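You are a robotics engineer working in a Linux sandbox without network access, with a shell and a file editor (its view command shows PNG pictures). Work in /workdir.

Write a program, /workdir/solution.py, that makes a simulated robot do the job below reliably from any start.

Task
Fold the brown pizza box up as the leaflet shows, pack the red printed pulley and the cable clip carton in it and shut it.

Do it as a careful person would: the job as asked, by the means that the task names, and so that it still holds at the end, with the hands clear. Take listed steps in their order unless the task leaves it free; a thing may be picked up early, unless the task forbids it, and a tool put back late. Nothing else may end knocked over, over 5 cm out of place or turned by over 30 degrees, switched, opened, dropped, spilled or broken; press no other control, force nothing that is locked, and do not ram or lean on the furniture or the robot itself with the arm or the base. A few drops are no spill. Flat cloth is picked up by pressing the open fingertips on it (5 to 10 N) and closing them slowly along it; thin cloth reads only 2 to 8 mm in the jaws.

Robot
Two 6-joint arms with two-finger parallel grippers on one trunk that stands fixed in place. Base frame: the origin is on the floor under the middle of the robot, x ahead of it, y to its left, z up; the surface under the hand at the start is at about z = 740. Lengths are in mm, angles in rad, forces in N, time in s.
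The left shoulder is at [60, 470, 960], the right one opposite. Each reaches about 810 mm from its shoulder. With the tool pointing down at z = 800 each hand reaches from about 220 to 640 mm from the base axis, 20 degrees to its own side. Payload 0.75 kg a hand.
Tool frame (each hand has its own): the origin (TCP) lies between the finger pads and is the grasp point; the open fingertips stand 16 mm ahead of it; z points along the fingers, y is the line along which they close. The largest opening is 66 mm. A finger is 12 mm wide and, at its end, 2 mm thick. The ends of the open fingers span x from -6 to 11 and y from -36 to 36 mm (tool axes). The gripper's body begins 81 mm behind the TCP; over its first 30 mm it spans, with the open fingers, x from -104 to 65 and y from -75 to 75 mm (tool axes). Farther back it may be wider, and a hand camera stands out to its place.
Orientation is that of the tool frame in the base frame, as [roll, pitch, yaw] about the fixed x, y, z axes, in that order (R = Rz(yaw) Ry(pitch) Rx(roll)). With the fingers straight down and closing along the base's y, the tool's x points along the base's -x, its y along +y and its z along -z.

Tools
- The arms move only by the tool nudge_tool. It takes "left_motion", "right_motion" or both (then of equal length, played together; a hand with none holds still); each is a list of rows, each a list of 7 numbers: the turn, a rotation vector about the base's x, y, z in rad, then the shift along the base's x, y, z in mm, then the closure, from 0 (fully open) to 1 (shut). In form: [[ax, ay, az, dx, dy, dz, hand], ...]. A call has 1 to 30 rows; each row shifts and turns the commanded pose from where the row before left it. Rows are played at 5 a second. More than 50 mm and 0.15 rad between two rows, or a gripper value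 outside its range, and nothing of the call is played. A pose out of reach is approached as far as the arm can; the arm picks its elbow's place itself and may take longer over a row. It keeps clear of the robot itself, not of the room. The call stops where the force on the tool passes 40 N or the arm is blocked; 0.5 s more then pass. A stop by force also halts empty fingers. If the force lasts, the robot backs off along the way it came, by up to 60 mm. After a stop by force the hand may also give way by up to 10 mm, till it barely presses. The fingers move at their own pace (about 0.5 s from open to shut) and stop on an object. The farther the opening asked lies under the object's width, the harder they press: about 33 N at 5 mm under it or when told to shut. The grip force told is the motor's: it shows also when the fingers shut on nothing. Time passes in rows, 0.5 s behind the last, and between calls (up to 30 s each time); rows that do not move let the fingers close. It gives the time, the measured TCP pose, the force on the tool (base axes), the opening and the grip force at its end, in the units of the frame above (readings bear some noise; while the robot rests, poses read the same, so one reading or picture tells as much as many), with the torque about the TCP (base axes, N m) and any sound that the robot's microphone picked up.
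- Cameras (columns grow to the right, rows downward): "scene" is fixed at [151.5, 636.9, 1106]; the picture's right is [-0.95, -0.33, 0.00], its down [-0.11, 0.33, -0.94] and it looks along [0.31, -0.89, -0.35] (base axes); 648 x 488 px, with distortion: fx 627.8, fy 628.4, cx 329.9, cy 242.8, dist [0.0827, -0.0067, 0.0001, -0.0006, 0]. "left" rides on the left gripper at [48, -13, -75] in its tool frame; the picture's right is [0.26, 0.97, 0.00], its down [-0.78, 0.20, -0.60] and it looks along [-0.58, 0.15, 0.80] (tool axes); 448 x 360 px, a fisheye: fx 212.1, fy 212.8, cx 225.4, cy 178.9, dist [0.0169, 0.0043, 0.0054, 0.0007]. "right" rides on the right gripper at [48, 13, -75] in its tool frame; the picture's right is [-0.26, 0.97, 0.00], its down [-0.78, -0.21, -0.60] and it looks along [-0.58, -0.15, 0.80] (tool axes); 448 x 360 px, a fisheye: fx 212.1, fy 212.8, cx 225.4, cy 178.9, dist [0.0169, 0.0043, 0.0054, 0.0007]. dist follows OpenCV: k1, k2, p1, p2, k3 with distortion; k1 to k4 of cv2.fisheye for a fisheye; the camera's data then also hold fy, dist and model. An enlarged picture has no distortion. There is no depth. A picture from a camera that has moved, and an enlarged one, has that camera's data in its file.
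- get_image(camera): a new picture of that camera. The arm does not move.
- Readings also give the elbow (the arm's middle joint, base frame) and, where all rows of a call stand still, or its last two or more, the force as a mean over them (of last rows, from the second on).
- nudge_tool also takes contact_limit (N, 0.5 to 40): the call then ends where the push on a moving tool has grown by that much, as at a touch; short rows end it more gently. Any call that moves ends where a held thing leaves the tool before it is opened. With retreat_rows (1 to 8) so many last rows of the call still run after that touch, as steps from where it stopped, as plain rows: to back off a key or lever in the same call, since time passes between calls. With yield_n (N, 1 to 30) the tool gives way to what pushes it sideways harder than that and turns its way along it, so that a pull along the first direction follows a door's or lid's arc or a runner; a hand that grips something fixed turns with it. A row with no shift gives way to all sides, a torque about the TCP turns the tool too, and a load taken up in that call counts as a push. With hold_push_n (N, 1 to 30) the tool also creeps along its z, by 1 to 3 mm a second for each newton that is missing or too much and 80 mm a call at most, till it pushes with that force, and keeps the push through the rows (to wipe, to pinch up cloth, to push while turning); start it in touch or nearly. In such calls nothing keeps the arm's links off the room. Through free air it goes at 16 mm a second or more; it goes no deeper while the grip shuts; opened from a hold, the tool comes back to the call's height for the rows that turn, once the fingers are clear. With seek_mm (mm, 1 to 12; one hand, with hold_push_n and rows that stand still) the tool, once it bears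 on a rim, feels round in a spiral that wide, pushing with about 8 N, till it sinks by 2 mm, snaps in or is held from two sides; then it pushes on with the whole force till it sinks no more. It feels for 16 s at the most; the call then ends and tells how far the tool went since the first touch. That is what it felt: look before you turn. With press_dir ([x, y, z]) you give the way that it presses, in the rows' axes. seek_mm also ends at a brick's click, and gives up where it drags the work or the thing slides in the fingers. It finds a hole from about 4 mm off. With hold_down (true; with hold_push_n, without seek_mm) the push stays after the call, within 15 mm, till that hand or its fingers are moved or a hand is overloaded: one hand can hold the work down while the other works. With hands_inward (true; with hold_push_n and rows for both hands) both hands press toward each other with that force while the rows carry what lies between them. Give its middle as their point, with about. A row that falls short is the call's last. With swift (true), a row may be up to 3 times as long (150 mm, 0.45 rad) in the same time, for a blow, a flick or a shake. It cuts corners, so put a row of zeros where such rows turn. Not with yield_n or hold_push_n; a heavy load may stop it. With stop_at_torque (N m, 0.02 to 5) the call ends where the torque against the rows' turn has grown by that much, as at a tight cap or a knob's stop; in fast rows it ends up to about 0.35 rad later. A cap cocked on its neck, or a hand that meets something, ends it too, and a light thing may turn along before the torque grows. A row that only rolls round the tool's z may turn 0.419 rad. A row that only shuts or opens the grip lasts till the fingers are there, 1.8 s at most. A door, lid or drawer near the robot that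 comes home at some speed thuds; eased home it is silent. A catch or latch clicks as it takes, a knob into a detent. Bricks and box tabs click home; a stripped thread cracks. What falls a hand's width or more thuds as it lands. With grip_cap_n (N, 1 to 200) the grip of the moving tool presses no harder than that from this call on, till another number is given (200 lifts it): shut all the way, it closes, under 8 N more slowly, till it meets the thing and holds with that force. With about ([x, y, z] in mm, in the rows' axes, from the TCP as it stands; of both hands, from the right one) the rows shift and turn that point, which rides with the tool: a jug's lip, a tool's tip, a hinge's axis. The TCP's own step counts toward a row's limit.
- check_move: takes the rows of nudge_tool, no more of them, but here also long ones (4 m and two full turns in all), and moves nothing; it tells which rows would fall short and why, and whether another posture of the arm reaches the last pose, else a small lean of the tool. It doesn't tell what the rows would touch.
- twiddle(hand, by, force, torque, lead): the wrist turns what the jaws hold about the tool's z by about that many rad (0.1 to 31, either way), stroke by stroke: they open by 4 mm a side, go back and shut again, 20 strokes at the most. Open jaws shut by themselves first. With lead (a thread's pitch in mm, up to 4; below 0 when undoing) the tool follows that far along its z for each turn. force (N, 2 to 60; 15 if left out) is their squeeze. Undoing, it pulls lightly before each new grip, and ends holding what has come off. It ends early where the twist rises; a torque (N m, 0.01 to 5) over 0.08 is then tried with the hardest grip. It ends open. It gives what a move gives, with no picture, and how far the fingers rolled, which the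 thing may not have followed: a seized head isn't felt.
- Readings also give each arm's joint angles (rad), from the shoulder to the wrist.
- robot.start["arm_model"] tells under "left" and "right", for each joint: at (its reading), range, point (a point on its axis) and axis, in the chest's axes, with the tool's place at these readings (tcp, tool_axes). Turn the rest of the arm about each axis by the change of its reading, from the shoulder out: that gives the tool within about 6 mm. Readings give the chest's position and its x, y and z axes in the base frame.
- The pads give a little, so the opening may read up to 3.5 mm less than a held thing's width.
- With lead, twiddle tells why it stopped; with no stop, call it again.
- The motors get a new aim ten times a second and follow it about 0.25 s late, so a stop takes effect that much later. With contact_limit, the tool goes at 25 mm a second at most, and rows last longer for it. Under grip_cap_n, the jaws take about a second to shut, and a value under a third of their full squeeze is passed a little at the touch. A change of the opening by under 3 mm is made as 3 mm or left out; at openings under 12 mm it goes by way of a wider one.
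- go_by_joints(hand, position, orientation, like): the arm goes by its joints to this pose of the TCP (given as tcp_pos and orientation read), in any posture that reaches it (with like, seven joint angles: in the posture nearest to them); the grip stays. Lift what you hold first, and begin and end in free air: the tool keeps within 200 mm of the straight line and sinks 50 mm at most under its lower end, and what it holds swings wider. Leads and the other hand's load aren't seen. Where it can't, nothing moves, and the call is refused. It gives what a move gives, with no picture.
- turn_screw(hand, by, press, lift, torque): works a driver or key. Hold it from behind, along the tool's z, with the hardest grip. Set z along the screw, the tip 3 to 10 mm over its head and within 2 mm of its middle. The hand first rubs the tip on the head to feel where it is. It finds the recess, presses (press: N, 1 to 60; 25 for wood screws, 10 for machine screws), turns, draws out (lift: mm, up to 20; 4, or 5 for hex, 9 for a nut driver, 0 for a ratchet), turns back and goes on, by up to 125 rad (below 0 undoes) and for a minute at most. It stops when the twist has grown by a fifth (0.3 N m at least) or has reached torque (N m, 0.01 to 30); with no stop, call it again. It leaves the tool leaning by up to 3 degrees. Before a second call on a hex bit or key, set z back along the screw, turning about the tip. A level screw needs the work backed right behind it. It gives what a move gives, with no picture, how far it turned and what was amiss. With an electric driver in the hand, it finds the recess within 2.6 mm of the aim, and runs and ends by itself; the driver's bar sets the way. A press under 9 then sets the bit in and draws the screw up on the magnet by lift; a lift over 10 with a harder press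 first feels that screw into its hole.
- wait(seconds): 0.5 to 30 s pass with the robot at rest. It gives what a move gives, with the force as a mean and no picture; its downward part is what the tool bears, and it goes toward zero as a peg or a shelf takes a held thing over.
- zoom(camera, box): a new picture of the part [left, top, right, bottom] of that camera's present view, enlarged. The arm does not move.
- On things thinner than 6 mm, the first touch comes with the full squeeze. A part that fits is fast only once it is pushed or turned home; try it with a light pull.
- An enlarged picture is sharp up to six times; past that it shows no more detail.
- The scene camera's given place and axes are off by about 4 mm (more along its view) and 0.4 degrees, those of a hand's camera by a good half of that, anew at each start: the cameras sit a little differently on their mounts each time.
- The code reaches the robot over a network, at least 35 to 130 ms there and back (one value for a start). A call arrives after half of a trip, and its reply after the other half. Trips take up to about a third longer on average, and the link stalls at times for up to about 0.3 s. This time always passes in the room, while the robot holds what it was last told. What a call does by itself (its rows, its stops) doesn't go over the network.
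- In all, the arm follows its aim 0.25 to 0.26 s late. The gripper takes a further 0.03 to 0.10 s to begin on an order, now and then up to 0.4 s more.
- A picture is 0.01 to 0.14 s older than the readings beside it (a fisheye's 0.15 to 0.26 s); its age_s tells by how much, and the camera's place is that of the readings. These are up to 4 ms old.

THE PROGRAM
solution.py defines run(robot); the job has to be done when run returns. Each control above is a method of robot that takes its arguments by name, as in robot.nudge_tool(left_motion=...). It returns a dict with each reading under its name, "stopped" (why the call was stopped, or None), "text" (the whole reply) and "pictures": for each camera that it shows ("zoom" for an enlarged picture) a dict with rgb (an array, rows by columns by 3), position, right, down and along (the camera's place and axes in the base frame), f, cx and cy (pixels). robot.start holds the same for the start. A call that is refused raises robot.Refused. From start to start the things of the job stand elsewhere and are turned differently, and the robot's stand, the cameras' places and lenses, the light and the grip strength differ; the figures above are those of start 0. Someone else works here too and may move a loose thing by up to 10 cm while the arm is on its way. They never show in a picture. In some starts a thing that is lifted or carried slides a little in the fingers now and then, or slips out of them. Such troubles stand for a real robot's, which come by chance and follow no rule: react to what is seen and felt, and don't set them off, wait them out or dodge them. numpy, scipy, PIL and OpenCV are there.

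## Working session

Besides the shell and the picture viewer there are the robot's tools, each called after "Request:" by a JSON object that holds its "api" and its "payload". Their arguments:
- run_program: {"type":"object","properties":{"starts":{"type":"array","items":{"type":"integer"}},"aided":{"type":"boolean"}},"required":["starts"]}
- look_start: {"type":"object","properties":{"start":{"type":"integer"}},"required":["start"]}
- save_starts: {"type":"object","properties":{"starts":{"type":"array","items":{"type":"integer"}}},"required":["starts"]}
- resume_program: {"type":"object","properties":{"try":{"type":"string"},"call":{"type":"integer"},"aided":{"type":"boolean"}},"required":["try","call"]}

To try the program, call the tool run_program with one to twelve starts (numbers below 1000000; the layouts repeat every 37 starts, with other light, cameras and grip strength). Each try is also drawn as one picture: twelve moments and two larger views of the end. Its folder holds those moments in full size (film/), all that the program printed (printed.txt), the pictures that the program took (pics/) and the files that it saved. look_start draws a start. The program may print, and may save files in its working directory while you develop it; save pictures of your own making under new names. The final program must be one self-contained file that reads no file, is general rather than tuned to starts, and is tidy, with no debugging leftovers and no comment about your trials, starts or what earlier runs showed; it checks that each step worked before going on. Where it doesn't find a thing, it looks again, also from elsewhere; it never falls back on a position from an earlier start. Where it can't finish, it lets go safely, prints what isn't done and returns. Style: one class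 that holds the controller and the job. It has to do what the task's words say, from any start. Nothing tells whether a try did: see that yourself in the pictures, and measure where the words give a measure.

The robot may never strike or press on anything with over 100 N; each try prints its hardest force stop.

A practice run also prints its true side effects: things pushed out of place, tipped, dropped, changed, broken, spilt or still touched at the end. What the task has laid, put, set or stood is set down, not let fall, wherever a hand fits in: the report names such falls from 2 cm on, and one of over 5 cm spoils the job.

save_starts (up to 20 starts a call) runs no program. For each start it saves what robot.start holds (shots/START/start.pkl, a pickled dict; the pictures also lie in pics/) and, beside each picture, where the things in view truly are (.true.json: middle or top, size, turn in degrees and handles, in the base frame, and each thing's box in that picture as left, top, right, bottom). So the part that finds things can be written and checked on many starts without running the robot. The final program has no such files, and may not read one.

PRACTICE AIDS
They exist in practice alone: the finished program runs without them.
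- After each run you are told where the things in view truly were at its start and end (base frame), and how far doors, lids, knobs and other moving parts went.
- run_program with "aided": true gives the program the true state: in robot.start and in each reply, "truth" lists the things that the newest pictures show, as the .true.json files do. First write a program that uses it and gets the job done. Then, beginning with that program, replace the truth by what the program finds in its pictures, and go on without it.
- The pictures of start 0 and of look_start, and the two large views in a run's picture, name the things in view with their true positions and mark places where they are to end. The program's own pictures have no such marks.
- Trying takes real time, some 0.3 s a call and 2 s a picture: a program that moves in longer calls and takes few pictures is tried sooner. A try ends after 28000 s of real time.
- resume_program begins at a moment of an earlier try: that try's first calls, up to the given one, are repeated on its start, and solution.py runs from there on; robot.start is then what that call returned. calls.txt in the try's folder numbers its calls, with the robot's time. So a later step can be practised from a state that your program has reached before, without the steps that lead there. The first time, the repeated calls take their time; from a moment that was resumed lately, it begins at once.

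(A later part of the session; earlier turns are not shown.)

```bash
cd /workdir/dev; cat p5_pack.py p6_run.py
```

```text
    # ------------------------------------------------------------------ packing

    def park(self, hand, x=470, y=190, z=150, lean=0, **options):
        """Hold a hand over its own side of the table, with its camera toward the middle."""
        side = OUTWARD[hand]
        self.move({hand: [self.aim((x, side * y, z), attitude(-90 * side, -lean, 0.5 * side * lean), SPAN, base=GROUND)]},
                  free=True, **options)

    def search(self, name):
        """Look for a thing from one place after another."""
        for place in ((470, 190, 150, 0), (570, 220, 170, 20), (440, 130, 190, 0), (560, 310, 190, 10)):
            found = []
            for hand in HANDS:
                self.park(hand, *place)
                found.append(self.find_item(self.picture(hand), name))
            quality, place = max(found, key=lambda match: match[0])
            if quality > 0.6:
                return place
        raise Trouble(f"the {name} is nowhere to be seen")

    def close_look(self, name, hand, place, rotation):
        """Hover near a thing and find it anew; None if it is not there."""
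        aside = 22 * unit(rotation[:2, 0])
        self.move({hand: [self.aim((*(place[:2] + aside), z), rotation, SPAN, base=GROUND) for z in (120, 75)]}, free=True)
        quality, seen = self.find_item(self.picture(hand), name)
        return seen if quality > 0.6 and np.linalg.norm(seen[:2] - place[:2]) < 30 else None

    def draw_near(self, name, hand, place):
        """Press on a thing and slide it to where the hand can take it from straight above."""
        way = place[:2] - self.arms[hand].points[0][:2]
        lean = np.degrees(np.arcsin(np.clip((np.linalg.norm(way) - 560) / 216, 0.1, 0.75)))
        rotation = turn(EZ, np.degrees(np.arctan2(way[1], way[0]))) @ attitude(0, -lean)
        place = self.close_look(name, hand, place, rotation)
        if place is None:
            return None
        target = np.array([512, OUTWARD[hand] * max(140, OUTWARD[hand] * place[1])])
        self.move({hand: [self.aim((*place[:2], z), rotation, base=GROUND) for z in (50, ITEM_HEIGHT + 10)]}, free=True)
        height = self.touch_down(hand, ITEM_HEIGHT, 6)
        pull = np.r_[2 * unit(target - place[:2]), -6]
        self.move({hand: [self.aim((*target, height), rotation, stride=12, push=pull, base=GROUND)]
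                   + [self.aim((*target, height + z), rotation, push=-down * EZ, base=GROUND) for z, down in ((0, 4), (6, 0), (60, 0))]})
        return np.r_[target, place[2]]

    def put_in(self, name, hand, place):
        """Take a thing from straight above and set it down on the box's floor; tells whether it is seen there."""
        item = ITEMS[name]
        for _ in range(2):
            place = self.close_look(name, hand, place, attitude(place[2] % 180 - 90 if item.plain else 0))
            if place is None:
                return False
        grip, inside = attitude(place[2] % 180 - 90 if item.plain else 0), attitude(90)

        def at(z, width, stride=45.0):
            return self.aim((*place[:2], z), grip, width, stride=stride, base=GROUND)

        self.move({hand: [at(45, SPAN), at(28, SPAN)]}, free=True)
        self.move({hand: [at(5, SPAN, 8)] * 3}, free=True)
        self.move({hand: [at(5, 0)] * 6}, grip_cap_n=20)
        self.check_grip(hand, item.width, "the " + name)
        width = self.opening(hand)
        self.move({hand: [at(20, 0, 8), at(75, 0, 20), self.aim((0, item.slot, 75), inside, stride=25)]}, free=True)
        self.move({hand: [self.aim((0, item.slot, 18), inside, stride=15)]}, free=True)
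        self.move({hand: [self.aim((0, item.slot, 3 + CARD), inside, stride=4, push=-2 * EZ)] * 2})
        self.move({hand: [self.shifted(hand, width=width + 14)] * 3 + [self.shifted(hand, (0, 0, 100), width + 14, 20),
                                                                     self.aim((0, item.slot + 15, 110), inside, SPAN)]},
                  free=True, grip_cap_n=200)
        quality, place = self.find_item(self.picture(hand), name, CARD)
        self.park(hand)
        return quality > 0.4 and np.abs(carry(np.linalg.inv(self.box_frame()), (*place[:2], 0))[:2]).max() < 62

    # ------------------------------------------------------------------ the steps

    def survey(self, yaws):
        """Look the table over from high up with both hands and find the box."""
        if self.angle("back") > 20:
            for hand in HANDS:
                self.park(hand, 450, 230, 260)
        else:
            self.move({"left": [self.aim((380, 170, 230), attitude(-90, 0, 5), SPAN, base=GROUND)],
                       "right": [self.aim((380, -150, 230), attitude(0, 0, -15), SPAN, base=GROUND)]}, free=True)
        views = [self.picture(hand) for hand in HANDS]
        if self.find_box(views, yaws) <= GOOD_FIT:
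            raise Trouble("the box is not found")
        return views

    def find_blank(self):
        self.room = self.measure_room(self.survey(range(-180, 180, 20)))

    def bring(self, place):
        """Move the box to about this x, y and yaw, unless it stands there."""
        for slack in (1, 1, 1.3, 1.6, 2):
            if np.abs((self.state[:3] - place) / (7, 12, 5)).max() < slack:
                return
            if self.locked:
                self.move({"right": [self.aim((440, -300, 200), attitude(0, 0, -30), SPAN, base=GROUND)]}, free=True)
                self.slide_box(np.array(place, float))
                self.move({"left": [self.aim((0, 100, 130), attitude(0, 0, 15), SPAN)]}, free=True)
                self.look("left", 28)
                continue
            flat = self.angle("far wall") < 20
            levels = {"left": 100 if flat else 20, "right": -130}
            self.drag(np.array(place, float), {
                hand: (np.clip(350 - carry(self.box_frame(), (0, level, 0))[0], -55, 55) * flat, level)
                for hand, level in levels.items()})
            self.move({"left": [self.aim((0, 90, 140), attitude(-90, 0, 10), SPAN)],
                       "right": [self.aim((0, -130, 140), attitude(-90, 0, -20), SPAN)]}, free=True)
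            self.look("left", 28)
            self.look("right")
        raise Trouble("the box can't be brought into place")

    def wall_place(self):
        return max(388, self.room.near + 156), max(55, self.room.right + 365), -5

    def fold_up(self, panel, hand, level, rotation, peak, dwell, view_from):
        """Fold a flat panel up while the other hand holds the card down, and see that it stands."""
        if self.angle(panel) < 15:
            self.crack(panel, hand, level, rotation)
        self.bend(panel, hand, level, rotation, peak, dwell)
        self.move({hand: [view_from]}, free=True)
        self.judge(hand, *({panel: angle} for angle in (0.6 * peak if dwell else 0.47 * peak, 0.25 * peak, 4)))
        if self.angle(panel) < 0.38 * peak:
            raise Trouble(f"the {panel} does not stand")

    def fold_wall(self, side):
        self.bring(self.wall_place())
        rotation, peak = (attitude(-85, 5, 30), 140) if side == "far" else (attitude(-95, -5, 15), 135)
        self.hold("right", (-15 * SIDES[side], 46), attitude(-90, 0, -37))
        self.fold_up(side + " wall", "left", 52, rotation, peak, 12, self.aim((0, 75, 130), attitude(-90, 0, 15), SPAN))
        self.let_go("right")

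    def fold_ears(self, end, hand, rotation, peak, dwell, least, view_from):
        """Sweep both ears of one end inward till they stay past the least angle."""
        ears = [f"{side} {end} ear" for side in SIDES]
        for _ in range(3):
            self.move({hand: [view_from]}, free=True)
            view = self.look(hand)
            short = [ear for ear in ears if self.read_crease(view, ear, -16, 120) < least]
            if not short:
                return
            for ear in short:
                self.sweep_ear(ear, hand, rotation, peak, dwell)
        raise Trouble(f"the {end} ears don't stay in")

    def fold_back_ears(self):
        self.bring(self.wall_place())
        view_from = self.aim((0, -135, 110), attitude(-90, 0, -25), SPAN)
        self.move({"right": [view_from]}, free=True)
        self.hold("left", (0, 10), attitude(-90, 0, 30))
        self.fold_ears("back", "right", attitude(-90, 0, -25), 135, 4, 60, view_from)
        self.let_go("left")

    def hold_near_wall(self):
        """The right hand takes the near wall and keeps the box down by it, unless it does so already."""
        grip = attitude(-90, 0, -25)
        if 0.8 < self.opening("right") < 6:
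            return
        self.move({"left": [self.aim((0, 130, 130), attitude(-90, 0, 20), SPAN)],
                   "right": [self.aim((-40, -20, 110), grip, SPAN)]}, free=True)
        self.look("right")
        self.grip_wall("right", 0, grip)
        self.move({"right": [self.aim((-81.5, 0, 22), grip, push=-15 * EZ)] * 2})
        self.expect({"near wall": 90}, 2)

    def fold_front_ears(self):
        self.bring(self.wall_place())
        self.hold_near_wall()
        self.fold_ears("front", "left", attitude(-90, 0, 27), 135, 4, 65, self.aim((0, 120, 125), attitude(-90, 0, 20), SPAN))

    def fold_front(self):
        """Raise the front wall and bend its top over; both spring half way back."""
        self.hold_near_wall()
        lean, (x, y, yaw) = attitude(0, 0, 33), self.state[:3]
        self.move({"left": [self.aim((0, 150, 130), attitude(0, 0, 25), SPAN)]}, free=True)
        self.raise_front((x, min(y, self.room.left - 205), yaw))
        self.move({"left": [self.on_inner(-44, (90, rim, inner), lean, 24, 1, force, stride=4)
                            for rim, inner, force in ((25, 10, 7), (40, 10, 6), (55, 8, 5), (70, 8, 4), (85, 8, 3))]})
        self.dwell(3)
        self.move({"left": [self.on_inner(-44, angles, lean, 24, 1, 0) for angles in ((90, 70, 0), (80, 50, 0), (60, 40, 0), (45, 35, 0))]
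                   + [self.aim((-44, 150, 110), lean, 24, 1), self.aim((0, 150, 115), attitude(0, 0, 20), 60, -1)]}, free=True)
        self.loosen(slice(0, 3), [4, 4, 2])
        self.judge("left", *({"front": front, "rim": rim, "inner": 2} for front, rim in ((50, 48), (48, 5), (10, 5))))
        if min(self.angle("front"), self.angle("rim")) < 28:
            raise Trouble("the front wall does not stand")

    def lock_front(self):
        """Roll the inner wall down into the box and press its tabs into their slots."""
        self.hold_near_wall()
        front, rim, inner = (self.angle(panel) for panel in ("front", "rim", "inner"))
        upright = attitude(0)
        self.move({"left": [raised(self.on_inner(0, (front - 8, rim - 5, 0), attitude(0, 0, 20), 60, -1, 0, 176), z) for z in (30, 0)]},
                  free=True)
        track = [self.on_inner(0, (front + (90 - front) * share, rim + (88 - rim) * share, 5 * share),
                               attitude(0, 0, 20 - 17 * share), 60, -1, 4 * share, 176, stride=6) for share in (0.3, 0.6, 0.8, 1)]
        for angle, force in ((15, 7), (25, 8), (40, 6), (55, 5), (70, 5), (82, 5)):
            y = carry(self.folded(front=90, rim=92, inner=angle)["inner"], (0, 176, 0))[1]
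            track += [self.on_inner(0, (90, 92, angle), upright, min(60, 91 - y), -1, force, 176, stride=4)] * 2
        self.move({"left": track + [self.aim((0, 83.2, 18), upright)] * 3})
        self.check_grip("left", 9, "the front wall")
        self.move({"left": [self.aim((0, 83.2, 18), upright)] * 3}, grip_cap_n=8)
        for z, push in ((12, 6), (9, 10), (7, 14)):
            self.move({"left": [self.aim((0, 83.2, z), upright, stride=2, push=-push * EZ)]})
            if "click" in self.reading["text"]:
                break
        self.move({"left": [self.aim((0, 83.2, 12), upright, width) for width in (14, 14, 30, 30)]
                   + [self.aim((0, 83.2, 75), upright, 30), self.aim((0, 110, 130), attitude(0, 0, 15), SPAN)]}, free=True, grip_cap_n=200)
        _, outcome = self.judge("left", {"front": 89.5, "rim": 83, "inner": 96.5}, {"front": 55, "rim": 50, "inner": 55})
        if outcome:
            raise Trouble("the tabs have not taken")
        self.expect({"front": 89.5, "rim": 83, "inner": 96.5,
                     **{f"{side} {part}": 89.5 for side in SIDES for part in ("wall", "front ear")}}, 0.7)
        self.locked, grip = True, attitude(-90, 0, -25)
        self.move({"right": [self.aim((-81.5, 0, z), grip, width) for z, width in ((22, 0), (22, 30), (22, 30), (90, 30))]})

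    def lid_place(self):
        return max(380, self.room.near + 148), max(150, self.room.right + 400), 0

    def fold_wing(self, side):
        self.bring(self.lid_place())
        view_from = self.aim((0, -265, 130), attitude(-90, 0, -20), SPAN)
        self.move({"left": [self.aim((0, -120, 130), attitude(-90, 0, 25))], "right": [view_from]}, free=True)
        self.hold("left", (-15 * SIDES[side], -205), attitude(-90, 0, 30))
        rotation = attitude(-95, 5, -28) if side == "far" else attitude(-85, -5, -22)
        self.fold_up(side + " wing", "right", -243, rotation, 165, 8, view_from)
        self.let_go("left")

    def fold_flap(self):
        self.bring(self.lid_place())
        self.move({"right": [self.aim((0, -320, 110), attitude(-45, -10, -15), SPAN)]}, free=True)
        self.hold("left", (0, -205), attitude(-90, 0, 30))
        self.fold_up("flap", "right", 15, attitude(-5, -20, -5), 112, 0, self.aim((0, -350, 100), attitude(0, -10, -25), SPAN))
        self.let_go("left")

    def fold_back(self):
        """Set the back ears square, so that they leave room for the back wall, and raise that wall."""
        self.bring(self.lid_place())
        view_from = self.aim((0, -190, 120), attitude(-90, 0, -35), SPAN)
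        self.move({"left": [self.aim((0, -100, 130), attitude(-45, 0, 25)), self.aim((0, 25, 110), attitude(0, 0, 27))]}, free=True)
        self.hold("left", (0, 25), attitude(0, 0, 27))
        self.fold_ears("back", "right", attitude(-90, 0, -35), 155, 8, 86, view_from)
        self.move({"right": [self.aim((0, -250, 130), attitude(-45, 0, -35), SPAN), self.aim((0, -340, 100), attitude(0, 0, -33), 30)]},
                  free=True)
        self.read_crease(self.look("right"), "flap", 20, 90)
        self.raise_back()
        self.let_go("left")
        self.judge("right", {"back": 44, "lid": 16}, {"back": 10, "lid": 45}, {"back": 10, "lid": 5})
        self.look("left")
        if self.angle("back") < 28:
            raise Trouble("the back wall does not stand")

    def pack(self, name):
        """Fetch a thing with the nearer hand and set it down in the box, whose lid is turned toward the robot."""
        self.bring((max(340, self.room.near + 110), 30, -90))
        for _ in range(6):
            place = self.search(name)
            hand = "left" if place[1] > 0 else "right"
            if np.linalg.norm(place[:2] - self.arms[hand].points[0][:2]) > 575 or place[0] < 500:
                place = self.draw_near(name, hand, place)
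            if place is not None and self.put_in(name, hand, place):
                return
        raise Trouble(f"the {name} can't be taken")

    def shut_lid(self):
        self.bring((380, 60, 0))
        self.move({"left": [self.aim((0, 90, 130), attitude(0, 0, 25), SPAN)]}, free=True)
        self.look("left")
        self.read_crease(self.look("right"), "flap", 20, 90)
        steep, behind = attitude(0, 0, 50), attitude(0, 0, -45)
        self.move({"left": [self.aim((0, 80, z), steep) for z in (90, 62)]}, free=True)
        self.touch_down("left", 52, 12)

        def on_lid(back, lid, reach=80, force=0.0, off=0.0):
            return self.on_lid(back, lid, (0, reach), attitude(0, 0, -60), force=force, along=-force / 2, off=off)

        back, lid, flap = (self.angle(panel) for panel in ("back", "lid", "flap"))
        self.move({"right": [on_lid(back, lid, reach, off=off) for reach, off in ((190, 60), (110, 40), (80, 10))]}, free=True)
        self.move({"right": [on_lid(*angles, force=2) for angles in ((55, 18), (65, 22), (75, 26), (85, 30), (90, 35))]}, free=True)
        self.move({"right": [on_lid(90, lid, force=2) for lid in (42, 50, 56)]}, free=True)
        self.move({"left": [self.shifted("left"), self.aim((0, 125, 70), steep), self.aim((0, 130, 170), attitude(0, 0, 25), 44),
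                            raised(self.astride(57, flap, off=3), 20)]}, free=True)
        self.move({"left": [self.astride(lid, flap, off=3) for lid in (57, 60, 64, 66)]}, free=True)
        self.move({"right": [on_lid(90, 56, off=15), self.aim((0, -100, 90), attitude(0, 0, -55)), self.aim((0, -108, 46), behind)]},
                  free=True)
        self.move({"right": [self.aim((0, -88, 46), behind, stride=6, push=EY)]})
        for lid, flap, force in ((67, 65, 1), (68, 80, 2), (69, 95, 2), (71, 104, 2.5), (76, 104, 2.5), (79.5, 102, 2.5)):
            self.move({"left": [self.astride(lid, flap, force)], "right": [self.shifted("right", push=(1 + force) * EY)]})

        def on_top(lid, lean, width, push=1):
            point = carry(self.folded(back=89, lid=lid)["lid"], (0, -278, 0))
            return self.aim(point, attitude(0, 0, lean), width, -1, 6, -push * EZ)

        self.move({"left": [on_top(*stage) for stage in ((80, 40, 35), (81, 30, 39), (82, 20, 43), (83, 10, 43), (84, 0, 40))],
                   "right": [self.shifted("right", push=2 * EY)]})
        self.move({"left": [on_top(*stage) for stage in ((85, 0, 36), (86, 0, 33), (88, 0, 30, 2), (90.5, 0, 30, 3), (90.5, 0, 30, 3))]})
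        height = self.tip("left", -1)[2]
        self.dwell(6)
        self.move({"left": [self.shifted("left", (0, 0, z), stride=stride) for z, stride in ((8, 4), (60, 45))]
                   + [self.aim((0, 130, 130), attitude(0, 0, 25), SPAN)],
                   "right": [self.aim((0, -110, 50), behind), self.aim((0, -160, 150), behind, SPAN)]}, free=True)
        self.loosen(slice(0, 3), [4, 6, 2])
        _, outcome = self.judge("left", *({"back": back, "lid": lid, "flap": flap}
                                          for back, lid, flap in ((88, 92, 88), (88, 88, 60), (85, 75, 80), (55, 40, 60))))
        if outcome or height > 58:
            raise Trouble("the lid is not shut")

    def withdraw(self):
        """Let go and lift both hands clear."""
        for hand in HANDS:
            for shift in ((0, 0, 0), -40 * self.box_frame()[:3, :3].T @ self.pose(hand)[:3, 2], 90 * EZ):
                with suppress(Trouble):
                    if self.tip(hand)[2] < 130:
                        width = min(SPAN, self.opening(hand) + 14) if not np.any(shift) else None
                        self.move({hand: [self.shifted(hand, shift, width, 20)] * 2}, grip_cap_n=200)

    def attempt(self, step, *arguments):
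        """Do a step; after a trouble, clear the hands, find the box anew and try again."""
        for tries_left in (3, 2, 1, 0):
            try:
                if tries_left < 3 and self.room:
                    self.survey(self.state[2] + np.arange(-40, 41, 20))
                return step(*arguments)
            except Trouble as trouble:
                print(f"{step.__name__} {' '.join(arguments)}: {trouble}")
                self.withdraw()
                if not tries_left:
                    raise

    def steps(self):
        return [("find the blank", self.find_blank),
                *((f"fold the {side} wall up", self.fold_wall, side) for side in ("far", "near")),
                ("fold the back ears in", self.fold_back_ears),
                ("fold the front ears in", self.fold_front_ears),
                ("fold the front wall up", self.fold_front),
                ("lock the inner wall's tabs", self.lock_front),
                *((f"fold the {side} wing in", self.fold_wing, side) for side in ("far", "near")),
                ("fold the flap in", self.fold_flap),
                ("fold the back wall up", self.fold_back),
                *((f"pack the {name}", self.pack, name) for name in ITEMS),
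                ("shut the lid", self.shut_lid)]
```

```bash
cd /workdir; cat dev/full.py dev/harness.py dev/mk.py; cat ls_ lk; ls runs | tail -8; ./ls_ 058
```

```text
CALL_LIMIT=900; SIM_LIMIT=1100
FIRST=globals().get('FIRST',0); LAST=globals().get('LAST',99)
def instrument(j,P):
    import builtins
    AB=lambda n:{v:k for k,v in NAMES.items()}[n]
    fit0=Job.fit_box
    def fit_box(self,view,reach=12):
        sh=fit0(self,view,reach); P.log('  fit',view.hand[0],round(sh,2),self.state[:3],' '.join('%s=%.0f'%(AB(k),self.angle(k)) for k in CREASE if abs(self.angle(k))>1.5)); return sh
    Job.fit_box=fit_box
    g0=Job.gauge
    def gauge(self,view,panel,angles):
        r=g0(self,view,panel,angles); P.log('  gauge',AB(panel),round(r[0]),round(r[1],2)); return r
    Job.gauge=gauge
    f0=Job.find_item
    def find_item(self,view,name,floor=0.):
        r=f0(self,view,name,floor); t=[t for k,t in P.truth.items() if k in('cable clip carton','red printed pulley') and name in k]
        P.log('  item',name,round(r[0],2),r[1],t and (t[0]['centre'],t[0]['yaw'],t[0]['tilt'])); return r
    Job.find_item=find_item
    globals()['print']=lambda *a,**k: builtins.print(*a,**k) if k else (P.log('!! TROUBLE',*a),builtins.print(*a))
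def experiment(j,P):
    instrument(j,P)
    if not RESUME:
        for h in HANDS: j.fit_fingers(j.prepared(h,j.reading['pictures'][h]))
    for k,(what,*step) in enumerate(j.steps()):
        if k<(RESUME[2] if RESUME else 0) or k>LAST: continue
        P.mark('s%d'%k); P.log('== step',k,what)
        j.attempt(*step)
        if k==0: P.log('== room',j.room)
    P.mark('end')

import pickle, time, base64, traceback, zlib
np.set_printoptions(precision=1,suppress=True,linewidth=200)
SHORT={'right side':'nS','left side':'fS','right front ear':'nFE','left front ear':'fFE','right back ear':'nBE','left back ear':'fBE','front wall':'FW','wall top':'WT','inner wall':'IW','back wall':'BW','lid':'LID','right lid wing':'nW','left lid wing':'fW','lid flap':'FL'}
class Watchdog(BaseException): pass
class Proxy:
    def __init__(s,robot,calls,limit,simlimit):
        s._r=robot; s.start=robot.start; s.Refused=robot.Refused; s.n=calls; s.n0=calls; s.limit=limit; s.simlimit=simlimit; s.t0=robot.start.get('t',0); s.t=s.t0
        s.out=open('log.txt','w'); s.truth={}; s.pics=[]; s.note(robot.start); s.job=None; s.states={}; s.raw=[]
    def note(s,r):
        s.fresh=set()
        for t in r.get('truth') or []: s.truth[t['name']]=t; s.fresh.add(t['name'])
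    def tr(s):
        b=s.truth.get('brown pizza box')
        if not b: return ''
        return 'box[%d %d %d] %.0f%s '%(*b['centre'],(b['yaw'])%360-180,' t%s'%b['tilt'] if b.get('tilt') else '')+' '.join('%s=%.1f'%(v,s.truth['brown pizza box '+k]['now']) for k,v in SHORT.items() if 'brown pizza box '+k in s.fresh and abs(s.truth['brown pizza box '+k]['now'])>0.45)
    def log(s,*a):
        print(*a,file=s.out); s.out.flush()
    def __getattr__(s,name):
        def call(**kw):
            s.n+=1
            if s.n-s.n0>s.limit or s.t-s.t0>s.simlimit: raise Watchdog('limit')
            j=s.job
            r=getattr(s._r,name)(**kw); s.note(r); s.t=r.get('t',s.t)
            if name in('get_image','zoom') and j is not None:
                s.pics.append(dict(n=s.n,cam=kw['camera'],pic=list(r['pictures'].values())[0],truth=r.get('truth'),state=s.dump()))
                s.log('#%d pic %s'%(s.n,kw['camera']),s.tr())
            elif 't' in r and j is not None:
                old=j.reading; j.reading=r
                s.raw.append((s.n,{k:v for k,v in r.items() if k!='pictures'},{h:a.command.copy() for h,a in j.arms.items()}))
                ex=[l for l in r['text'].split('\n') if not l.startswith(('t:','left_','right_','chest','left joints','right joints','stops so far'))]
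                s.log('#%d %.0fs'%(s.n,s.t),*['%s tip%s lag%s F%s w%.0f'%(h[0].upper(),j.tip(h),j.lag(h),j.box_frame()[:3,:3].T@j.force(h),r[h+'_gripper_width']) for h in HANDS if h+'_motion' in kw or name=='wait'],s.tr(),*[('!! '+e[:200]) for e in ex])
                j.reading=old
            return r
        return call
    def dump(s):
        d={k:v for k,v in vars(s.job).items() if k!='robot' and not callable(v)}
        d['reading']={k:v for k,v in d['reading'].items() if k not in('pictures','truth')}
        return zlib.compress(pickle.dumps(d))
    def mark(s,name):
        s.states[name]=(s.n,s.dump()); s.log('== mark',name,'call',s.n); pickle.dump(s.states,open('states.pkl','wb'))
def run(robot):
    P=Proxy(robot,RESUME[0] if RESUME else 0,CALL_LIMIT,SIM_LIMIT)
    if RESUME:
        j=Job.__new__(Job); vars(j).update(pickle.loads(zlib.decompress(base64.b64decode(RESUME[1])))); j.robot=P
    else: j=Job(P)
    P.job=j
    try: experiment(j,P)
    except BaseException as e:
        P.log(traceback.format_exc()[-900:]); print('EXC',repr(e)[:200])
    pickle.dump(P.pics,open('pics.pkl','wb')); pickle.dump(P.raw,open('raw.pkl','wb'))
import os,re
START=int(re.search(r'start(\d+)',os.getcwd()).group(1)) if re.search(r'start(\d+)',os.getcwd()) else 0
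def look(j,P,h,reach=12):
    v=j.picture(h); sh=j.fit_box(v,reach)
    P.log('  fit',h,round(sh,2),j.state[:3],' '.join('%s=%.0f'%(k,j.angle(k)) for k in CREASE if abs(j.angle(k))>1),'dq',(j.joint_offsets(h)*1000).round())
    return sh
def ang(P,n): return P.truth['brown pizza box '+{v:k for k,v in SHORT.items()}[n]]['now']

NAMES={'nS':'near wall','fS':'far wall','nFE':'near front ear','fFE':'far front ear','nBE':'near back ear','fBE':'far back ear','FW':'front','WT':'rim','IW':'inner','BW':'back','LID':'lid','nW':'near wing','fW':'far wing','FL':'flap'}
def opening(j,P):
    for h in HANDS: j.fit_fingers(j.prepared(h,j.reading['pictures'][h]))
    W=frame(position=(0,0,TABLE))
    j.move({'left':[j.aim((380,170,230),attitude(-90,0,5),66,base=W)],'right':[j.aim((380,-150,230),attitude(0,0,-15),66,base=W)]},free=True)
    j.find_blank(j.picture('left')); look(j,P,'right',28)
def cheat(j,P,h,sig=(3,3,1)):
    v=j.picture(h)
    j.expect({n:ang(P,k) for k,n in NAMES.items() if 'brown pizza box '+{v:k for k,v in SHORT.items()}[k] in P.truth},1.5); j.loosen(slice(0,3),sig)
    sh=j.fit_box(v,12); P.log('  fit',h,round(sh,2),j.state[:3])

def align(j,P,target):
    for k in range(3):
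        err=j.state[:3]-target
        if np.abs(err/(8,12,4)).max()<1: break
        spots={}
        for h,Y in (('left',100),('right',-130)):
            x=carry(j.box_frame(),(0,Y,0))[0]; spots[h]=(np.clip(350-x,-55,55),Y)
        j.drag(np.array(target,float),spots)
        j.move({'left':[j.aim((0,90,140),attitude(-90,0,10),66)],'right':[j.aim((0,-130,140),attitude(-90,0,-20),66)]},free=True)
        look(j,P,'left',28); look(j,P,'right')
#!/usr/bin/env python3
# usage: mk.py experiment.py [run_folder mark]
import sys,pickle,base64,os
d='/workdir/dev/'
parts=['p1_head.py','p2_motion.py','p3_vision.py' if os.path.exists(d+'p3_vision.py') else 'p3_stub.py']+(['p4_job.py'] if os.path.exists(d+'p4_job.py') else [])
parts+=['p5_pack.py','p6_run.py']
src=''.join(open(d+p).read() for p in parts)
res=None
if len(sys.argv)>2:
    import glob
    f=glob.glob('/workdir/runs/'+sys.argv[2]+'*/states.pkl')[0]
    n,b=pickle.load(open(f,'rb'))[sys.argv[3]]; res=(n,base64.b64encode(b).decode(),int(sys.argv[3][1:]) if sys.argv[3][1:].isdigit() else 0); print('resume',f.split('/')[-2],'call',n)
src+='\nRESUME=%r\nCALL_LIMIT=400\nSIM_LIMIT=700\n'%(res,)+open(d+'harness.py').read()+('LAST=%s\n'%os.environ['LAST'] if 'LAST' in os.environ else '')+open(d+sys.argv[1]).read()
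compile(src,'s','exec'); open('/workdir/solution.py','w').write(src)
#!/bin/bash
# summary of runs: steps, troubles, truth at the end of each step
for f in /workdir/runs/${1}*; do echo "${f##*/}"; awk '
/^#[0-9]+ [0-9]+s/{t=$2}
/box\[/{n=split($0,a," "); for(i=1;i<=n;i++) if(a[i]~/^[a-zA-Z]+=/){split(a[i],b,"="); v[b[1]]=int(b[2]+.5)}; match($0,/box\[[^]]*\] [-0-9]+/); bx=substr($0,RSTART+3,RLENGTH-3)}
/^== mark/{s=""; m=split("nS fS nFE fFE nBE fBE FW WT IW nW fW FL BW LID",K," "); for(i=1;i<=m;i++){k=K[i]; if(v[k]!=o[k] && (v[k]-o[k]>2||o[k]-v[k]>2)){s=s" "k"="v[k]; o[k]=v[k]}}; printf "%s%s(%s %s)%s%s", (nl?"  ":" | "), $3, $5, t, (bx!=obx?bx:""), s; obx=bx; nl=0}
/TROUBLE|Error|Watchdog/{sub(/!! TROUBLE/,""); printf "\n   !! #%s %s\n", c, substr($0,1,130); nl=1}
/^#/{c=substr($1,2)}
END{print ""}' $f/log.txt | sed -E 's/ 74[12]\]/]/g'; done; date +%T
#!/bin/bash
# key lines of all logs of a run: lk run [pattern]
for f in /workdir/runs/${1}*; do echo ${f##*/}; sed 's/\. / /g; s/  */ /g; s/\[ /[/g; s/ \]/]/g; s/\.0\([],]\)/\1/g' $f/log.txt | grep -E "${2:-pic|!!|mark|Error|Trouble}" | cut -c1-${W:-170}; done; date +%T
054_start10
055_start10
056_start10
057_start10
058_start0
058_start2
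058_start4
058_start7
058_start0
 | s0(0 ) | s1(3 3s)[380 -54] 24 | s2(46 74s)[386 57] 0 fS=82 | s3(80 130s)[388 57] -2 nS=84 nFE=-14 nBE=-14 | s4(99 164s)[389 55] -2 nS=79 fS=78 nBE=80 fBE=79 | s5(117 194s)[387 56] -2 nS=90 nFE=80 fFE=81 | s6(130 223s)[386 50] -3 fS=82 nFE=87 FW=49 WT=47 | s7(138 241s)[386 53] -1 fS=89 nFE=90 fFE=90 FW=90 WT=82 IW=98 | s8(172 298s)[396 149] -2 fW=103 | s9(205 356s)[384 149] 1 nW=103
   !! #212  fold_flap : stopped in row 9 (right hand): the force on the tool passed its limit at 40 N (the readings are from after the stop);
  s10(246 413s)[384 148] 2 FL=58 | s11(277 489s)[386 148] 3 nBE=92 fBE=97 BW=43 LID=18
   !! #282  pack carton: the left hand can't reach [437.  26. 867.]

   !! #294  pack carton: the left hand can't reach [437.  26. 867.]
  s12(324 566s)[345 33] -89 | s13(347 600s)[345 34] -89 | end(378 651s)[383 66] 0 nBE=89 fBE=90 FL=86 BW=88 LID=94
058_start2
 | s0(0 ) | s1(3 3s)[416 74] 0 | s2(37 64s)[394 65] -2 fS=81 | s3(62 110s)[394 66] -2 nS=83 nFE=-10 nBE=-10 | s4(90 155s)[391 58] -3 fS=77 nBE=81 fBE=80 | s5(108 185s)[396 59] -4 nS=90 nFE=82 fFE=81 | s6(121 215s)[398 56] -4 fS=81 nFE=87 FW=51 WT=46
   !! #124  lock_front : the left hand has no proper hold of the front wall
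  s7(149 268s)[401 61] -2 fS=88 nFE=90 fFE=90 FW=90 WT=70 IW=107
   !! #159  fold_wing far: stopped in row 3 (left hand): the force on the tool passed its limit at 40 N (the readings are from after the stop

   !! #168  fold_wing far: the left hand has no proper hold of the front wall

   !! #177  fold_wing far: the left hand has no proper hold of the front wall

   !! #186  fold_wing far: the left hand has no proper hold of the front wall

   !! #189  EXC Trouble('the left hand has no proper hold of the front wall')

058_start4
 | s0(0 ) | s1(3 3s)[362 58] 30 | s2(46 75s)[393 53] -1 fS=81 | s3(71 120s)[396 55] -1 nS=83 nFE=-9 nBE=-9 | s4(90 154s)[397 53] -1 nS=80 fS=75 nBE=78 fBE=78 | s5(108 185s)[398 54] -2 nS=90 nFE=79 fFE=79 | s6(121 214s)[400 49] -2 fS=82 nFE=86 FW=49 WT=49
   !! #124  lock_front : the left hand has no proper hold of the front wall
  s7(147 265s)[397 54] 0 fS=89 nFE=90 fFE=90 FW=90 WT=81 IW=99 | s8(181 323s)[393 144] -1 fW=103 | s9(214 382s)[386 142] 0 nW=103
   !! #226  fold_flap : a hand fell short of its way
  s10(267 458s)[384 143] -1 FL=56 | s11(298 535s)[384 148] -1 nBE=87 fBE=97 BW=44 LID=17
   !! #303  pack carton: the left hand can't reach [437.  26. 867.]

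   !! #314  pack carton: the left hand can't reach [437.  26. 867.]
  s12(344 610s)[338 33] -91 BW=41 | s13(367 642s)[340 28] -91
   !! #398  shut_lid : the lid is not shut

   !! #405  shut_lid : the box does not look as expected

   !! #413  shut_lid : the box does not look as expected

   !! #421  shut_lid : the box does not look as expected

   !! #422  EXC Trouble('the box does not look as expected')

058_start7
 | s0(0 ) | s1(3 3s)[439 204] -7 | s2(46 72s)[395 90] -4 fS=82
   !! #50  fold_wall near: a hand fell short of its way

   !! #60  fold_wall near: stopped in row 2 (right hand): the force on the tool passed its limit at 40 N (the readings are from after the st
  s3(104 161s)[393 83] -3 nS=83 nFE=-10 nBE=-10 | s4(123 194s)[394 82] -3 fS=76 nBE=78 fBE=79 | s5(141 223s)[397 83] -4 nS=90 nFE=78 fFE=80 | s6(154 252s)[396 86] -4 fS=82 nFE=87 FW=49 WT=49 | s7(162 271s)[396 88] -3 fS=89 nFE=90 fFE=90 FW=90 WT=81 IW=98 | s8(195 326s)[401 147] -2 fW=103 | s9(229 382s)[393 145] 0 nW=103
   !! #236  fold_flap : stopped in row 9 (right hand): the force on the tool passed its limit at 40 N (the readings are from after the stop);
  s10(270 438s)[394 144] 1 FL=59 | s11(301 513s)[393 148] 2 nBE=91 fBE=96 FL=24 BW=43 LID=23
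   !! #306  pack carton: the left hand can't reach [437.  26. 867.]

   !! #318  pack carton: the left hand can't reach [437.  26. 867.]
  s12(363 604s)[349 37] -89 BW=40 | s13(386 637s)[350 33] -89
   !! #418  shut_lid : the lid is not shut

   !! #446  shut_lid : the box does not look as expected

   !! #460  shut_lid : the box does not look as expected

   !! #488  shut_lid : the lid is not shut

   !! #488  EXC Trouble('the lid is not shut')

09:46:39
```

```bash
cd /workdir; W=260 ./lk 058_start0 '.' | sed -n '/mark s9/,/mark s10/p'
```

```text
== mark s9 call 205
== step 9 fold the flap in
#206 358s R tip[-0.6 -316.6 108.6] lag[10.9 -52.2 -20.2] F[3.2 2.9 -0.9] w66 box[384 149 742] 1 nS=89.6 fS=88.8 fFE=89.6 nBE=79.6 fBE=78.2 WT=81.4 IW=97.6 nW=102.7 fW=102.6
#207 359s L tip[-1.3 -207.6 15.4] lag[-7.4 -4 -65.4] F[-0.1 0.3 2.1] w0 box[384 149 742] 1 nS=89.6 fS=88.8 nBE=79.6 fBE=78.2 FW=89.5 WT=81.4 IW=97.6 nW=102.7 fW=102.6
#208 360s L tip[-2 -207.1 6.3] lag[-2 -2.1 -7.7] F[-4.7 4.6 8.3] w0 box[384 149 741] 1 nS=89.6 fS=88.8 nBE=79.6 fBE=78.2 FW=89.5 WT=81.4 IW=97.6 nW=102.7 fW=102.6
#209 362s L tip[-2.2 -206.7 6.1] lag[-0.3 0.4 -0.2] F[3.9 -5.8 11.8] w0 box[384 149 742] 1 nS=89.6 fS=88.8 nBE=79.6 fBE=78.2 FW=89.5 WT=81.4 IW=97.6 nW=102.7 fW=102.6
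#210 363s L tip[-2.1 -206.7 5.8] lag[-0.2 0.4 -0.5] F[-0.2 -0.3 28.6] w0 box[384 149 741] 1 nS=89.6 fS=88.8 nBE=79.6 fBE=78.2 FW=89.5 WT=81.4 IW=97.6 nW=102.7 fW=102.6
#211 364s L tip[-2.2 -206.8 5.9] lag[-0.3 0.3 -0.4] F[-2.7 1.5 23.2] w0 box[384 149 742] 1 nS=89.6 fS=88.8 nBE=79.6 fBE=78.2 FW=89.5 WT=81.4 IW=97.6 nW=102.7 fW=102.6
#212 367s R tip[21.6 -310.7 41.4] lag[20.1 14.4 -67.2] F[1.1 1.7 -2.6] w66 box[384 149 742] 1 nS=89.6 fS=88.8 nBE=79.6 fBE=78.2 FW=89.5 WT=81.4 IW=97.6 nW=102.7 fW=102.6 !! stopped in row 9 (right hand): the force on the tool passed its limit at 40 N (the read
!! TROUBLE fold_flap : stopped in row 9 (right hand): the force on the tool passed its limit at 40 N (the readings are from after the stop); the commanded pose is now the measured one
#213 368s L tip[0.3 -207.8 6.7] lag[1.6 -1.5 0.5] F[4.4 -5 -1.5] w14 box[385 148 741] 1 nS=89.6 fS=88.8 nBE=79.6 fBE=78.2 FW=89.5 WT=81.4 IW=97.6 nW=102.7 fW=102.6
#214 369s L tip[1.8 -187.5 39.2] lag[3.1 18.7 33] F[4 -6 -2.8] w14 box[385 148 742] 1 nS=89.6 fS=88.8 nBE=79.6 fBE=78.2 FW=89.5 WT=81.4 IW=97.6 nW=102.7 fW=102.6
#215 371s L tip[4.2 -189.7 128.2] lag[5.7 -3.6 87.5] F[1.1 -1.3 -2.6] w14 box[385 148 742] 1 nS=89.6 fS=88.8 nBE=79.6 fBE=78.2 FW=89.5 WT=81.4 IW=97.6 nW=102.7 fW=102.6
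#216 372s R tip[20.6 -308.6 45.3] lag[-0.8 2 3.8] F[0.1 0.7 -3] w66 box[385 148 742] 1 nS=89.6 fS=88.8 nBE=79.6 fBE=78.2 FW=89.5 WT=81.4 IW=97.6 nW=102.7 fW=102.6
#217 373s R tip[12 -310.7 86.3] lag[-9.5 -0.3 44.8] F[2.7 2.1 -2.1] w66 box[385 148 742] 1 nS=89.6 fS=88.8 nBE=79.6 fBE=78.2 FW=89.5 WT=81.4 IW=97.6 nW=102.7 fW=102.6
#218 375s R tip[13 -307.5 175.6] lag[4.6 5.9 96.5] F[1.1 1.3 -3] w66 box[385 148 742] 1 nS=89.6 fS=88.8 nBE=79.6 fBE=78.2 FW=89.5 WT=81.4 IW=97.6 nW=102.7 fW=102.6
#219 377s L tip[3.2 15 235.2] lag[4.6 194.1 104.9] F[4.4 -3.4 0] w66 R tip[-5.6 -289.3 240] lag[-8.7 21.4 69.9] F[-3.9 -3.4 -1.6] w66 box[385 148 742] 1 nS=89.6 fS=88.8 nFE=89.6 fFE=89.6 nBE=79.6 fBE=78.2 FW=89.5 WT=81.4 IW=97.6 nW=102.7 fW=102.6
#220 pic left box[385 148 742] 1 nS=89.6 fS=88.8 nFE=89.6 fFE=89.6 nBE=79.6 fBE=78.2 FW=89.5 WT=81.4 IW=97.6 nW=102.7 fW=102.6
#221 pic right box[385 148 742] 1 nS=89.6 fS=88.8 nFE=89.6 fFE=89.6 nBE=79.6 fBE=78.2 FW=89.5 WT=81.4 IW=97.6 nW=102.7 fW=102.6
 fit l 0.99 [385.5 153.3 2] FW=89 WT=83 IW=96 nS=90 nFE=90 nBE=80 nW=102 fS=89 fFE=90 fBE=79 fW=104
 fit r 0.94 [385.1 148.9 1.6] FW=88 WT=83 IW=96 nS=90 nFE=90 nBE=80 nW=102 fS=90 fFE=90 fBE=79 fW=105
#222 380s R tip[-0.8 -321.8 115.3] lag[8.6 -25.6 -115.1] F[1 0.3 2.1] w66 box[385 148 742] 1 nS=89.6 fS=88.8 nFE=89.6 fFE=89.6 FW=89.5 WT=81.4 IW=97.6 nW=102.7 fW=102.6
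#223 382s L tip[0.1 -202 14.7] lag[4.4 -216.2 -215.7] F[-1.1 0.9 1.3] w0 box[385 148 742] 1 nS=89.6 fS=88.8 nBE=79.6 fBE=78.2 FW=89.5 WT=81.4 IW=97.6 nW=102.7 fW=102.6
#224 383s L tip[-0 -204.5 8.3] lag[-0.2 0.5 -5.7] F[-4.1 5.9 9.4] w0 box[385 147 741] 1 nS=89.6 fS=88.8 nBE=79.6 fBE=78.2 FW=89.5 WT=81.4 IW=97.6 nW=102.7 fW=102.6
#225 384s L tip[-0.2 -203.7 8.3] lag[-0.3 0.8 0] F[5 -8 10.8] w0 box[385 147 741] 1 nS=89.6 fS=88.8 nBE=79.6 fBE=78.2 FW=89.5 WT=81.4 IW=97.6 nW=102.7 fW=102.6
#226 386s L tip[-0.1 -203.8 8.1] lag[-0.3 0.8 -0.3] F[-0.2 -1.2 27.1] w0 box[385 147 741] 1 nS=89.6 fS=88.8 nBE=79.6 fBE=78.2 FW=89.5 WT=81.4 IW=97.6 nW=102.7 fW=102.6
#227 387s L tip[-0 -203.9 8] lag[-0.3 0.7 -0.3] F[1.1 -0.4 24.9] w0 box[385 147 742] 1 nS=89.6 fS=88.8 nBE=79.6 fBE=78.2 FW=89.5 WT=81.4 IW=97.6 nW=102.7 fW=102.6
#228 390s R tip[12.8 -299.7 23.5] lag[11.3 25.3 -85.2] F[0.3 -0.2 1.6] w66 box[385 147 742] 1 nS=89.6 fS=88.8 nBE=79.6 fBE=78.2 FW=89.5 WT=81.4 IW=97.6 nW=102.7 fW=102.6
#229 pic right box[385 147 742] 1 nS=89.6 fS=88.8 nBE=79.6 fBE=78.2 FW=89.5 WT=81.4 IW=97.6 nW=102.7 fW=102.6
 fit r 1.0 [385.4 147.4 1.5] FW=88 WT=83 IW=96 nS=90 nFE=90 nBE=80 nW=102 fS=90 fFE=90 fBE=79 fW=105
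#230 390s R tip[17.1 -313.2 11.9] lag[-0.8 -16.5 -11.9] F[0.6 0.1 1.9] w66 box[385 147 742] 1 nS=89.6 fS=88.8 nBE=79.6 fBE=78.2 FW=89.5 WT=81.4 IW=97.6 nW=102.7 fW=102.6
#231 392s R tip[17.2 -313.3 10.5] lag[-0.5 -1.9 -1.3] F[-6.9 -5.4 24.5] w66 box[385 147 742] 1 nS=89.6 fS=88.8 nBE=79.5 fBE=78.2 FW=89.5 WT=81.4 IW=97.6 nW=102.7 fW=102.6
#232 393s R tip[16.5 -313.4 10.7] lag[-0.7 0 0.2] F[2.9 2.6 3.5] w66 box[385 147 742] 1 nS=89.6 fS=88.8 nBE=79.5 fBE=78.2 FW=89.5 WT=81.4 IW=97.6 nW=102.7 fW=102.6
#233 394s L tip[0.3 -202.2 8] lag[-0.1 0.8 -0.3] F[-1 10 22.1] w0 R tip[15.4 -306 10.8] lag[-1.7 7.4 0.3] F[-3.2 -17.1 14.3] w66 box[385 147 742] 1 nS=89.5 fS=88.8 nBE=79.5 fBE=78.2 FW=89.5 WT=81.4 IW=97.6 nW=102.7 fW=102.6
#234 396s R tip[15.1 -304.8 20.1] lag[-2.4 1.8 9.1] F[1.9 -16.8 -3.2] w66 box[385 148 742] 1 nS=89.5 fS=88.8 nBE=79.5 fBE=78.2 FW=89.5 WT=81.4 IW=97.6 nW=102.7 fW=102.6 FL=13.7
#235 397s R tip[15.3 -303.9 24.4] lag[-2.2 0.5 -1.1] F[-0.5 -15.4 -2.5] w66 box[385 148 742] 1 nS=89.5 fS=88.8 nBE=79.5 fBE=78.2 FW=89.5 WT=81.4 IW=97.6 nW=102.7 fW=102.6 FL=19.7
#236 399s L tip[0.1 -202.2 8] lag[-0.3 0.8 -0.3] F[-0.5 1.6 23.8] w0 R tip[15.9 -313.3 14.4] lag[-1.7 -10.1 -15] F[2.7 3.4 -3.2] w66 box[385 148 742] 1 nS=89.5 fS=88.8 nBE=79.5 fBE=78.2 FW=89.5 WT=81.4 IW=97.6 nW=102.7 fW=102.6 FL=3.6
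#237 400s R tip[16.1 -312.5 12.9] lag[-1.6 0.7 -2.2] F[0.6 0.9 1.2] w66 box[385 148 742] 1 nS=89.5 fS=88.8 nBE=79.5 fBE=78.2 FW=89.5 WT=81.4 IW=97.6 nW=102.7 fW=102.6 FL=3.6
#238 401s R tip[16.1 -312.7 10.7] lag[-1.7 0.6 -1.1] F[-8.6 -5.5 20.6] w66 box[385 148 742] 1 nS=89.5 fS=88.8 nBE=79.5 fBE=78.2 FW=89.5 WT=81.4 IW=97.6 nW=102.7 fW=102.6 FL=3.6
#239 402s R tip[15.1 -313.4 10.7] lag[-1 -0.6 0] F[1.8 1.2 0.5] w66 box[385 148 742] 1 nS=89.5 fS=88.8 nBE=79.5 fBE=78.2 FW=89.5 WT=81.4 IW=97.6 nW=102.7 fW=102.6 FL=3.6
#240 403s R tip[14.1 -306 10.9] lag[-1.7 6.9 0.2] F[-6 -11.2 7.8] w66 box[385 148 742] 1 nS=89.5 fS=88.8 nBE=79.5 fBE=78.2 FW=89.5 WT=81.4 IW=97.6 nW=102.7 fW=102.6 FL=3.2
#241 407s L tip[0.4 -201.5 7.8] lag[0.1 1.5 -0.5] F[-1.8 9.3 25.6] w0 R tip[18.1 -291.5 37.6] lag[0.8 15.2 26.6] F[-5.5 -15.6 -2.7] w66 box[384 148 742] 2 nS=89.5 fS=88.8 nBE=79.5 fBE=78.2 FW=89.5 WT=81.4 IW=97.6 nW=102.7 fW=102.6 FL=50.8
#242 409s L tip[0.4 -201.6 7.7] lag[0 1.4 -0.6] F[-4.1 7.3 26.7] w0 R tip[17.5 -273.2 31.4] lag[-0.2 5.6 -14.7] F[-0.5 -6.1 3.6] w30 box[384 148 742] 2 nS=89.5 fS=88.8 nBE=79.5 fBE=78.2 FW=89.5 WT=81.4 IW=97.6 nW=102.6 fW=102.6 FL=117.3
#243 410s R tip[21.4 -315.3 82.2] lag[5.1 -41.6 50.6] F[1.9 1.3 -2.3] w30 box[384 148 741] 2 nS=89.5 fS=88.8 nBE=79.5 fBE=78.2 FW=89.5 WT=81.4 IW=97.6 nW=102.6 fW=102.6 FL=58.0
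#244 411s R tip[3.7 -346.7 100.7] lag[-9.5 -34.1 17.2] F[3.5 2.2 -2.3] w66 box[384 148 741] 2 nS=89.5 fS=88.8 nBE=79.5 fBE=78.2 FW=89.5 WT=81.4 IW=97.6 nW=102.6 fW=102.6 FL=58.0
#245 pic right box[384 148 741] 2 nS=89.5 fS=88.8 nBE=79.5 fBE=78.2 FW=89.5 WT=81.4 IW=97.6 nW=102.6 fW=102.6 FL=58.0
 fit r 0.79 [385.5 149.2 1.5] FW=88 WT=83 IW=96 FL=57 nS=90 nFE=90 nBE=80 nW=102 fS=90 fFE=90 fBE=80 fW=105
 fit r 0.0 [385.4 147.4 1.5] FW=88 WT=83 IW=96 FL=28 nS=90 nFE=90 nBE=80 nW=102 fS=90 fFE=90 fBE=79 fW=105
 fit r 0.0 [385.4 147.4 1.5] FW=88 WT=83 IW=96 FL=4 nS=90 nFE=90 nBE=80 nW=102 fS=90 fFE=90 fBE=79 fW=105
#246 413s L tip[-0 -205.1 79.6] lag[0.2 -0.4 71.3] F[0.5 -0.9 -2.9] w0 box[384 148 742] 2 nS=89.5 fS=88.8 nBE=79.5 fBE=78.2 FW=89.5 WT=81.5 IW=97.6 nW=102.6 fW=102.6 FL=57.9
== mark s10 call 246
```

```bash
cd /workdir; W=260 ./lk 058_start4 '.' | sed -n '/mark s9/,/#230/p'
```

```text
== mark s9 call 214
== step 9 fold the flap in
#215 384s R tip[-2.2 -317.3 110.9] lag[5.4 -53.5 -18] F[4 3.3 -2.1] w66 box[386 142 742] 0 nS=89.2 fS=88.7 fFE=89.6 nBE=77.7 fBE=77.3 WT=81.0 IW=98.1 nW=102.7 fW=102.6
#216 385s L tip[0.2 -209.9 15.5] lag[-10.4 -5 -67.5] F[-0.5 0.2 1.8] w0 box[386 142 742] 0 nS=89.2 fS=88.7 nBE=77.7 fBE=77.3 FW=89.5 WT=81.0 IW=98.1 nW=102.7 fW=102.6
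#217 386s L tip[1.4 -209.7 8.2] lag[1.3 -4.5 -5.8] F[-2.2 3.3 7.1] w0 box[386 141 741] 0 nS=89.2 fS=88.7 nBE=77.7 fBE=77.3 FW=89.5 WT=81.0 IW=98.1 nW=102.7 fW=102.6
#218 387s L tip[1.2 -209.6 8.1] lag[-0.1 0.2 -0.2] F[3.1 -5.8 10.5] w0 box[386 142 741] 0 nS=89.2 fS=88.7 nBE=77.7 fBE=77.3 FW=89.5 WT=81.0 IW=98.1 nW=102.7 fW=102.6
#219 389s L tip[1.1 -209.8 7.7] lag[-0.3 -0 -0.5] F[-1.3 0.7 27.2] w0 box[386 142 741] 0 nS=89.2 fS=88.7 nBE=77.7 fBE=77.3 FW=89.5 WT=81.0 IW=98.1 nW=102.7 fW=102.6
#220 390s L tip[1.1 -209.7 7.8] lag[-0.3 0 -0.4] F[-2.1 2.2 23.4] w0 box[386 142 742] 0 nS=89.2 fS=88.7 nBE=77.7 fBE=77.3 FW=89.5 WT=81.0 IW=98.1 nW=102.7 fW=102.6
#221 393s R tip[13.2 -300.7 21.1] lag[11.8 24.3 -87.5] F[0.8 0.9 2.5] w66 box[386 142 742] 0 nS=89.1 fS=88.7 nBE=77.7 fBE=77.3 FW=89.5 WT=81.0 IW=98.1 nW=102.7 fW=102.6
#222 pic right box[386 142 742] 0 nS=89.1 fS=88.7 nBE=77.7 fBE=77.3 FW=89.5 WT=81.0 IW=98.1 nW=102.7 fW=102.6
 fit r 1.0 [382.1 147.8 1.2] FW=89 WT=83 IW=96 nS=89 nFE=90 nBE=79 nW=102 fS=89 fFE=90 fBE=79 fW=107
#223 394s R tip[18.1 -313.1 11.1] lag[1.3 -13 -12.7] F[0.9 1 1.9] w66 box[386 142 742] 0 nS=89.1 fS=88.7 nBE=77.7 fBE=77.3 FW=89.5 WT=81.0 IW=98.1 nW=102.7 fW=102.6
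#224 395s R tip[18.5 -313.1 10.1] lag[0.8 -1.8 -1.7] F[-8.6 -6 25.5] w66 box[386 142 742] 0 nS=89.1 fS=88.7 nBE=77.6 fBE=77.3 FW=89.5 WT=81.0 IW=98.1 nW=102.7 fW=102.6
#225 396s R tip[18.1 -313.2 10] lag[-0.4 -0 -0.1] F[-2.5 -2 4] w66 box[386 142 742] 0 nS=89.1 fS=88.7 nBE=77.6 fBE=77.3 FW=89.5 WT=81.0 IW=98.1 nW=102.7 fW=102.6
#226 398s L tip[0.8 -210.8 7.6] lag[0.1 0.6 -0.6] F[3.4 5 28.6] w0 R tip[18.1 -312.7 9.6] lag[-0.3 0.7 -0.5] F[-5.6 -22.7 23.4] w66 box[386 142 742] 0 nS=89.1 fS=88.7 nBE=77.6 fBE=77.3 FW=89.5 WT=81.0 IW=98.1 nW=102.7 fW=102.6 !! left hand out of reach, approa
!! TROUBLE fold_flap : a hand fell short of its way
#227 399s L tip[1.1 -211 7.8] lag[0.2 -0.1 0.2] F[3.3 1.9 23.8] w12 box[385 142 742] 0 nS=89.1 fS=88.7 nBE=77.6 fBE=77.3 FW=89.5 WT=81.0 IW=98.1 nW=102.7 fW=102.6 !! left hand out of reach, approached as far as the arm can: row 1 (row 1: the arm would meet the
#228 400s L tip[-21.7 -184.8 7.9] lag[-22.3 25.4 0.3] F[3.5 -5.6 -2] w14 box[375 160 741] -2 nS=89.1 fS=88.7 nBE=77.6 fBE=77.3 FW=89.5 WT=81.0 IW=98.1 nW=102.7 fW=102.6 FL=0.5
#229 402s L tip[-21.4 -182.1 93.4] lag[-22 7.4 51.4] F[-0.7 -0.5 -3.2] w14 box[375 161 742] -2 nS=89.1 fS=88.7 nBE=77.6 fBE=77.3 FW=89.5 WT=81.0 IW=98.1 nW=102.7 fW=102.6 FL=0.5
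#230 403s R tip[17.7 -308.5 9.7] lag[-0.3 4.2 0.1] F[-0.8 1 2.8] w66 box[375 161 742] -2 nS=89.1 fS=88.7 nBE=77.6 fBE=77.3 FW=89.5 WT=81.0 IW=98.1 nW=102.7 fW=102.6 FL=0.5 !! stopped in row 2 (right hand): the force on the tool passed its limit at 40 N (the re
```

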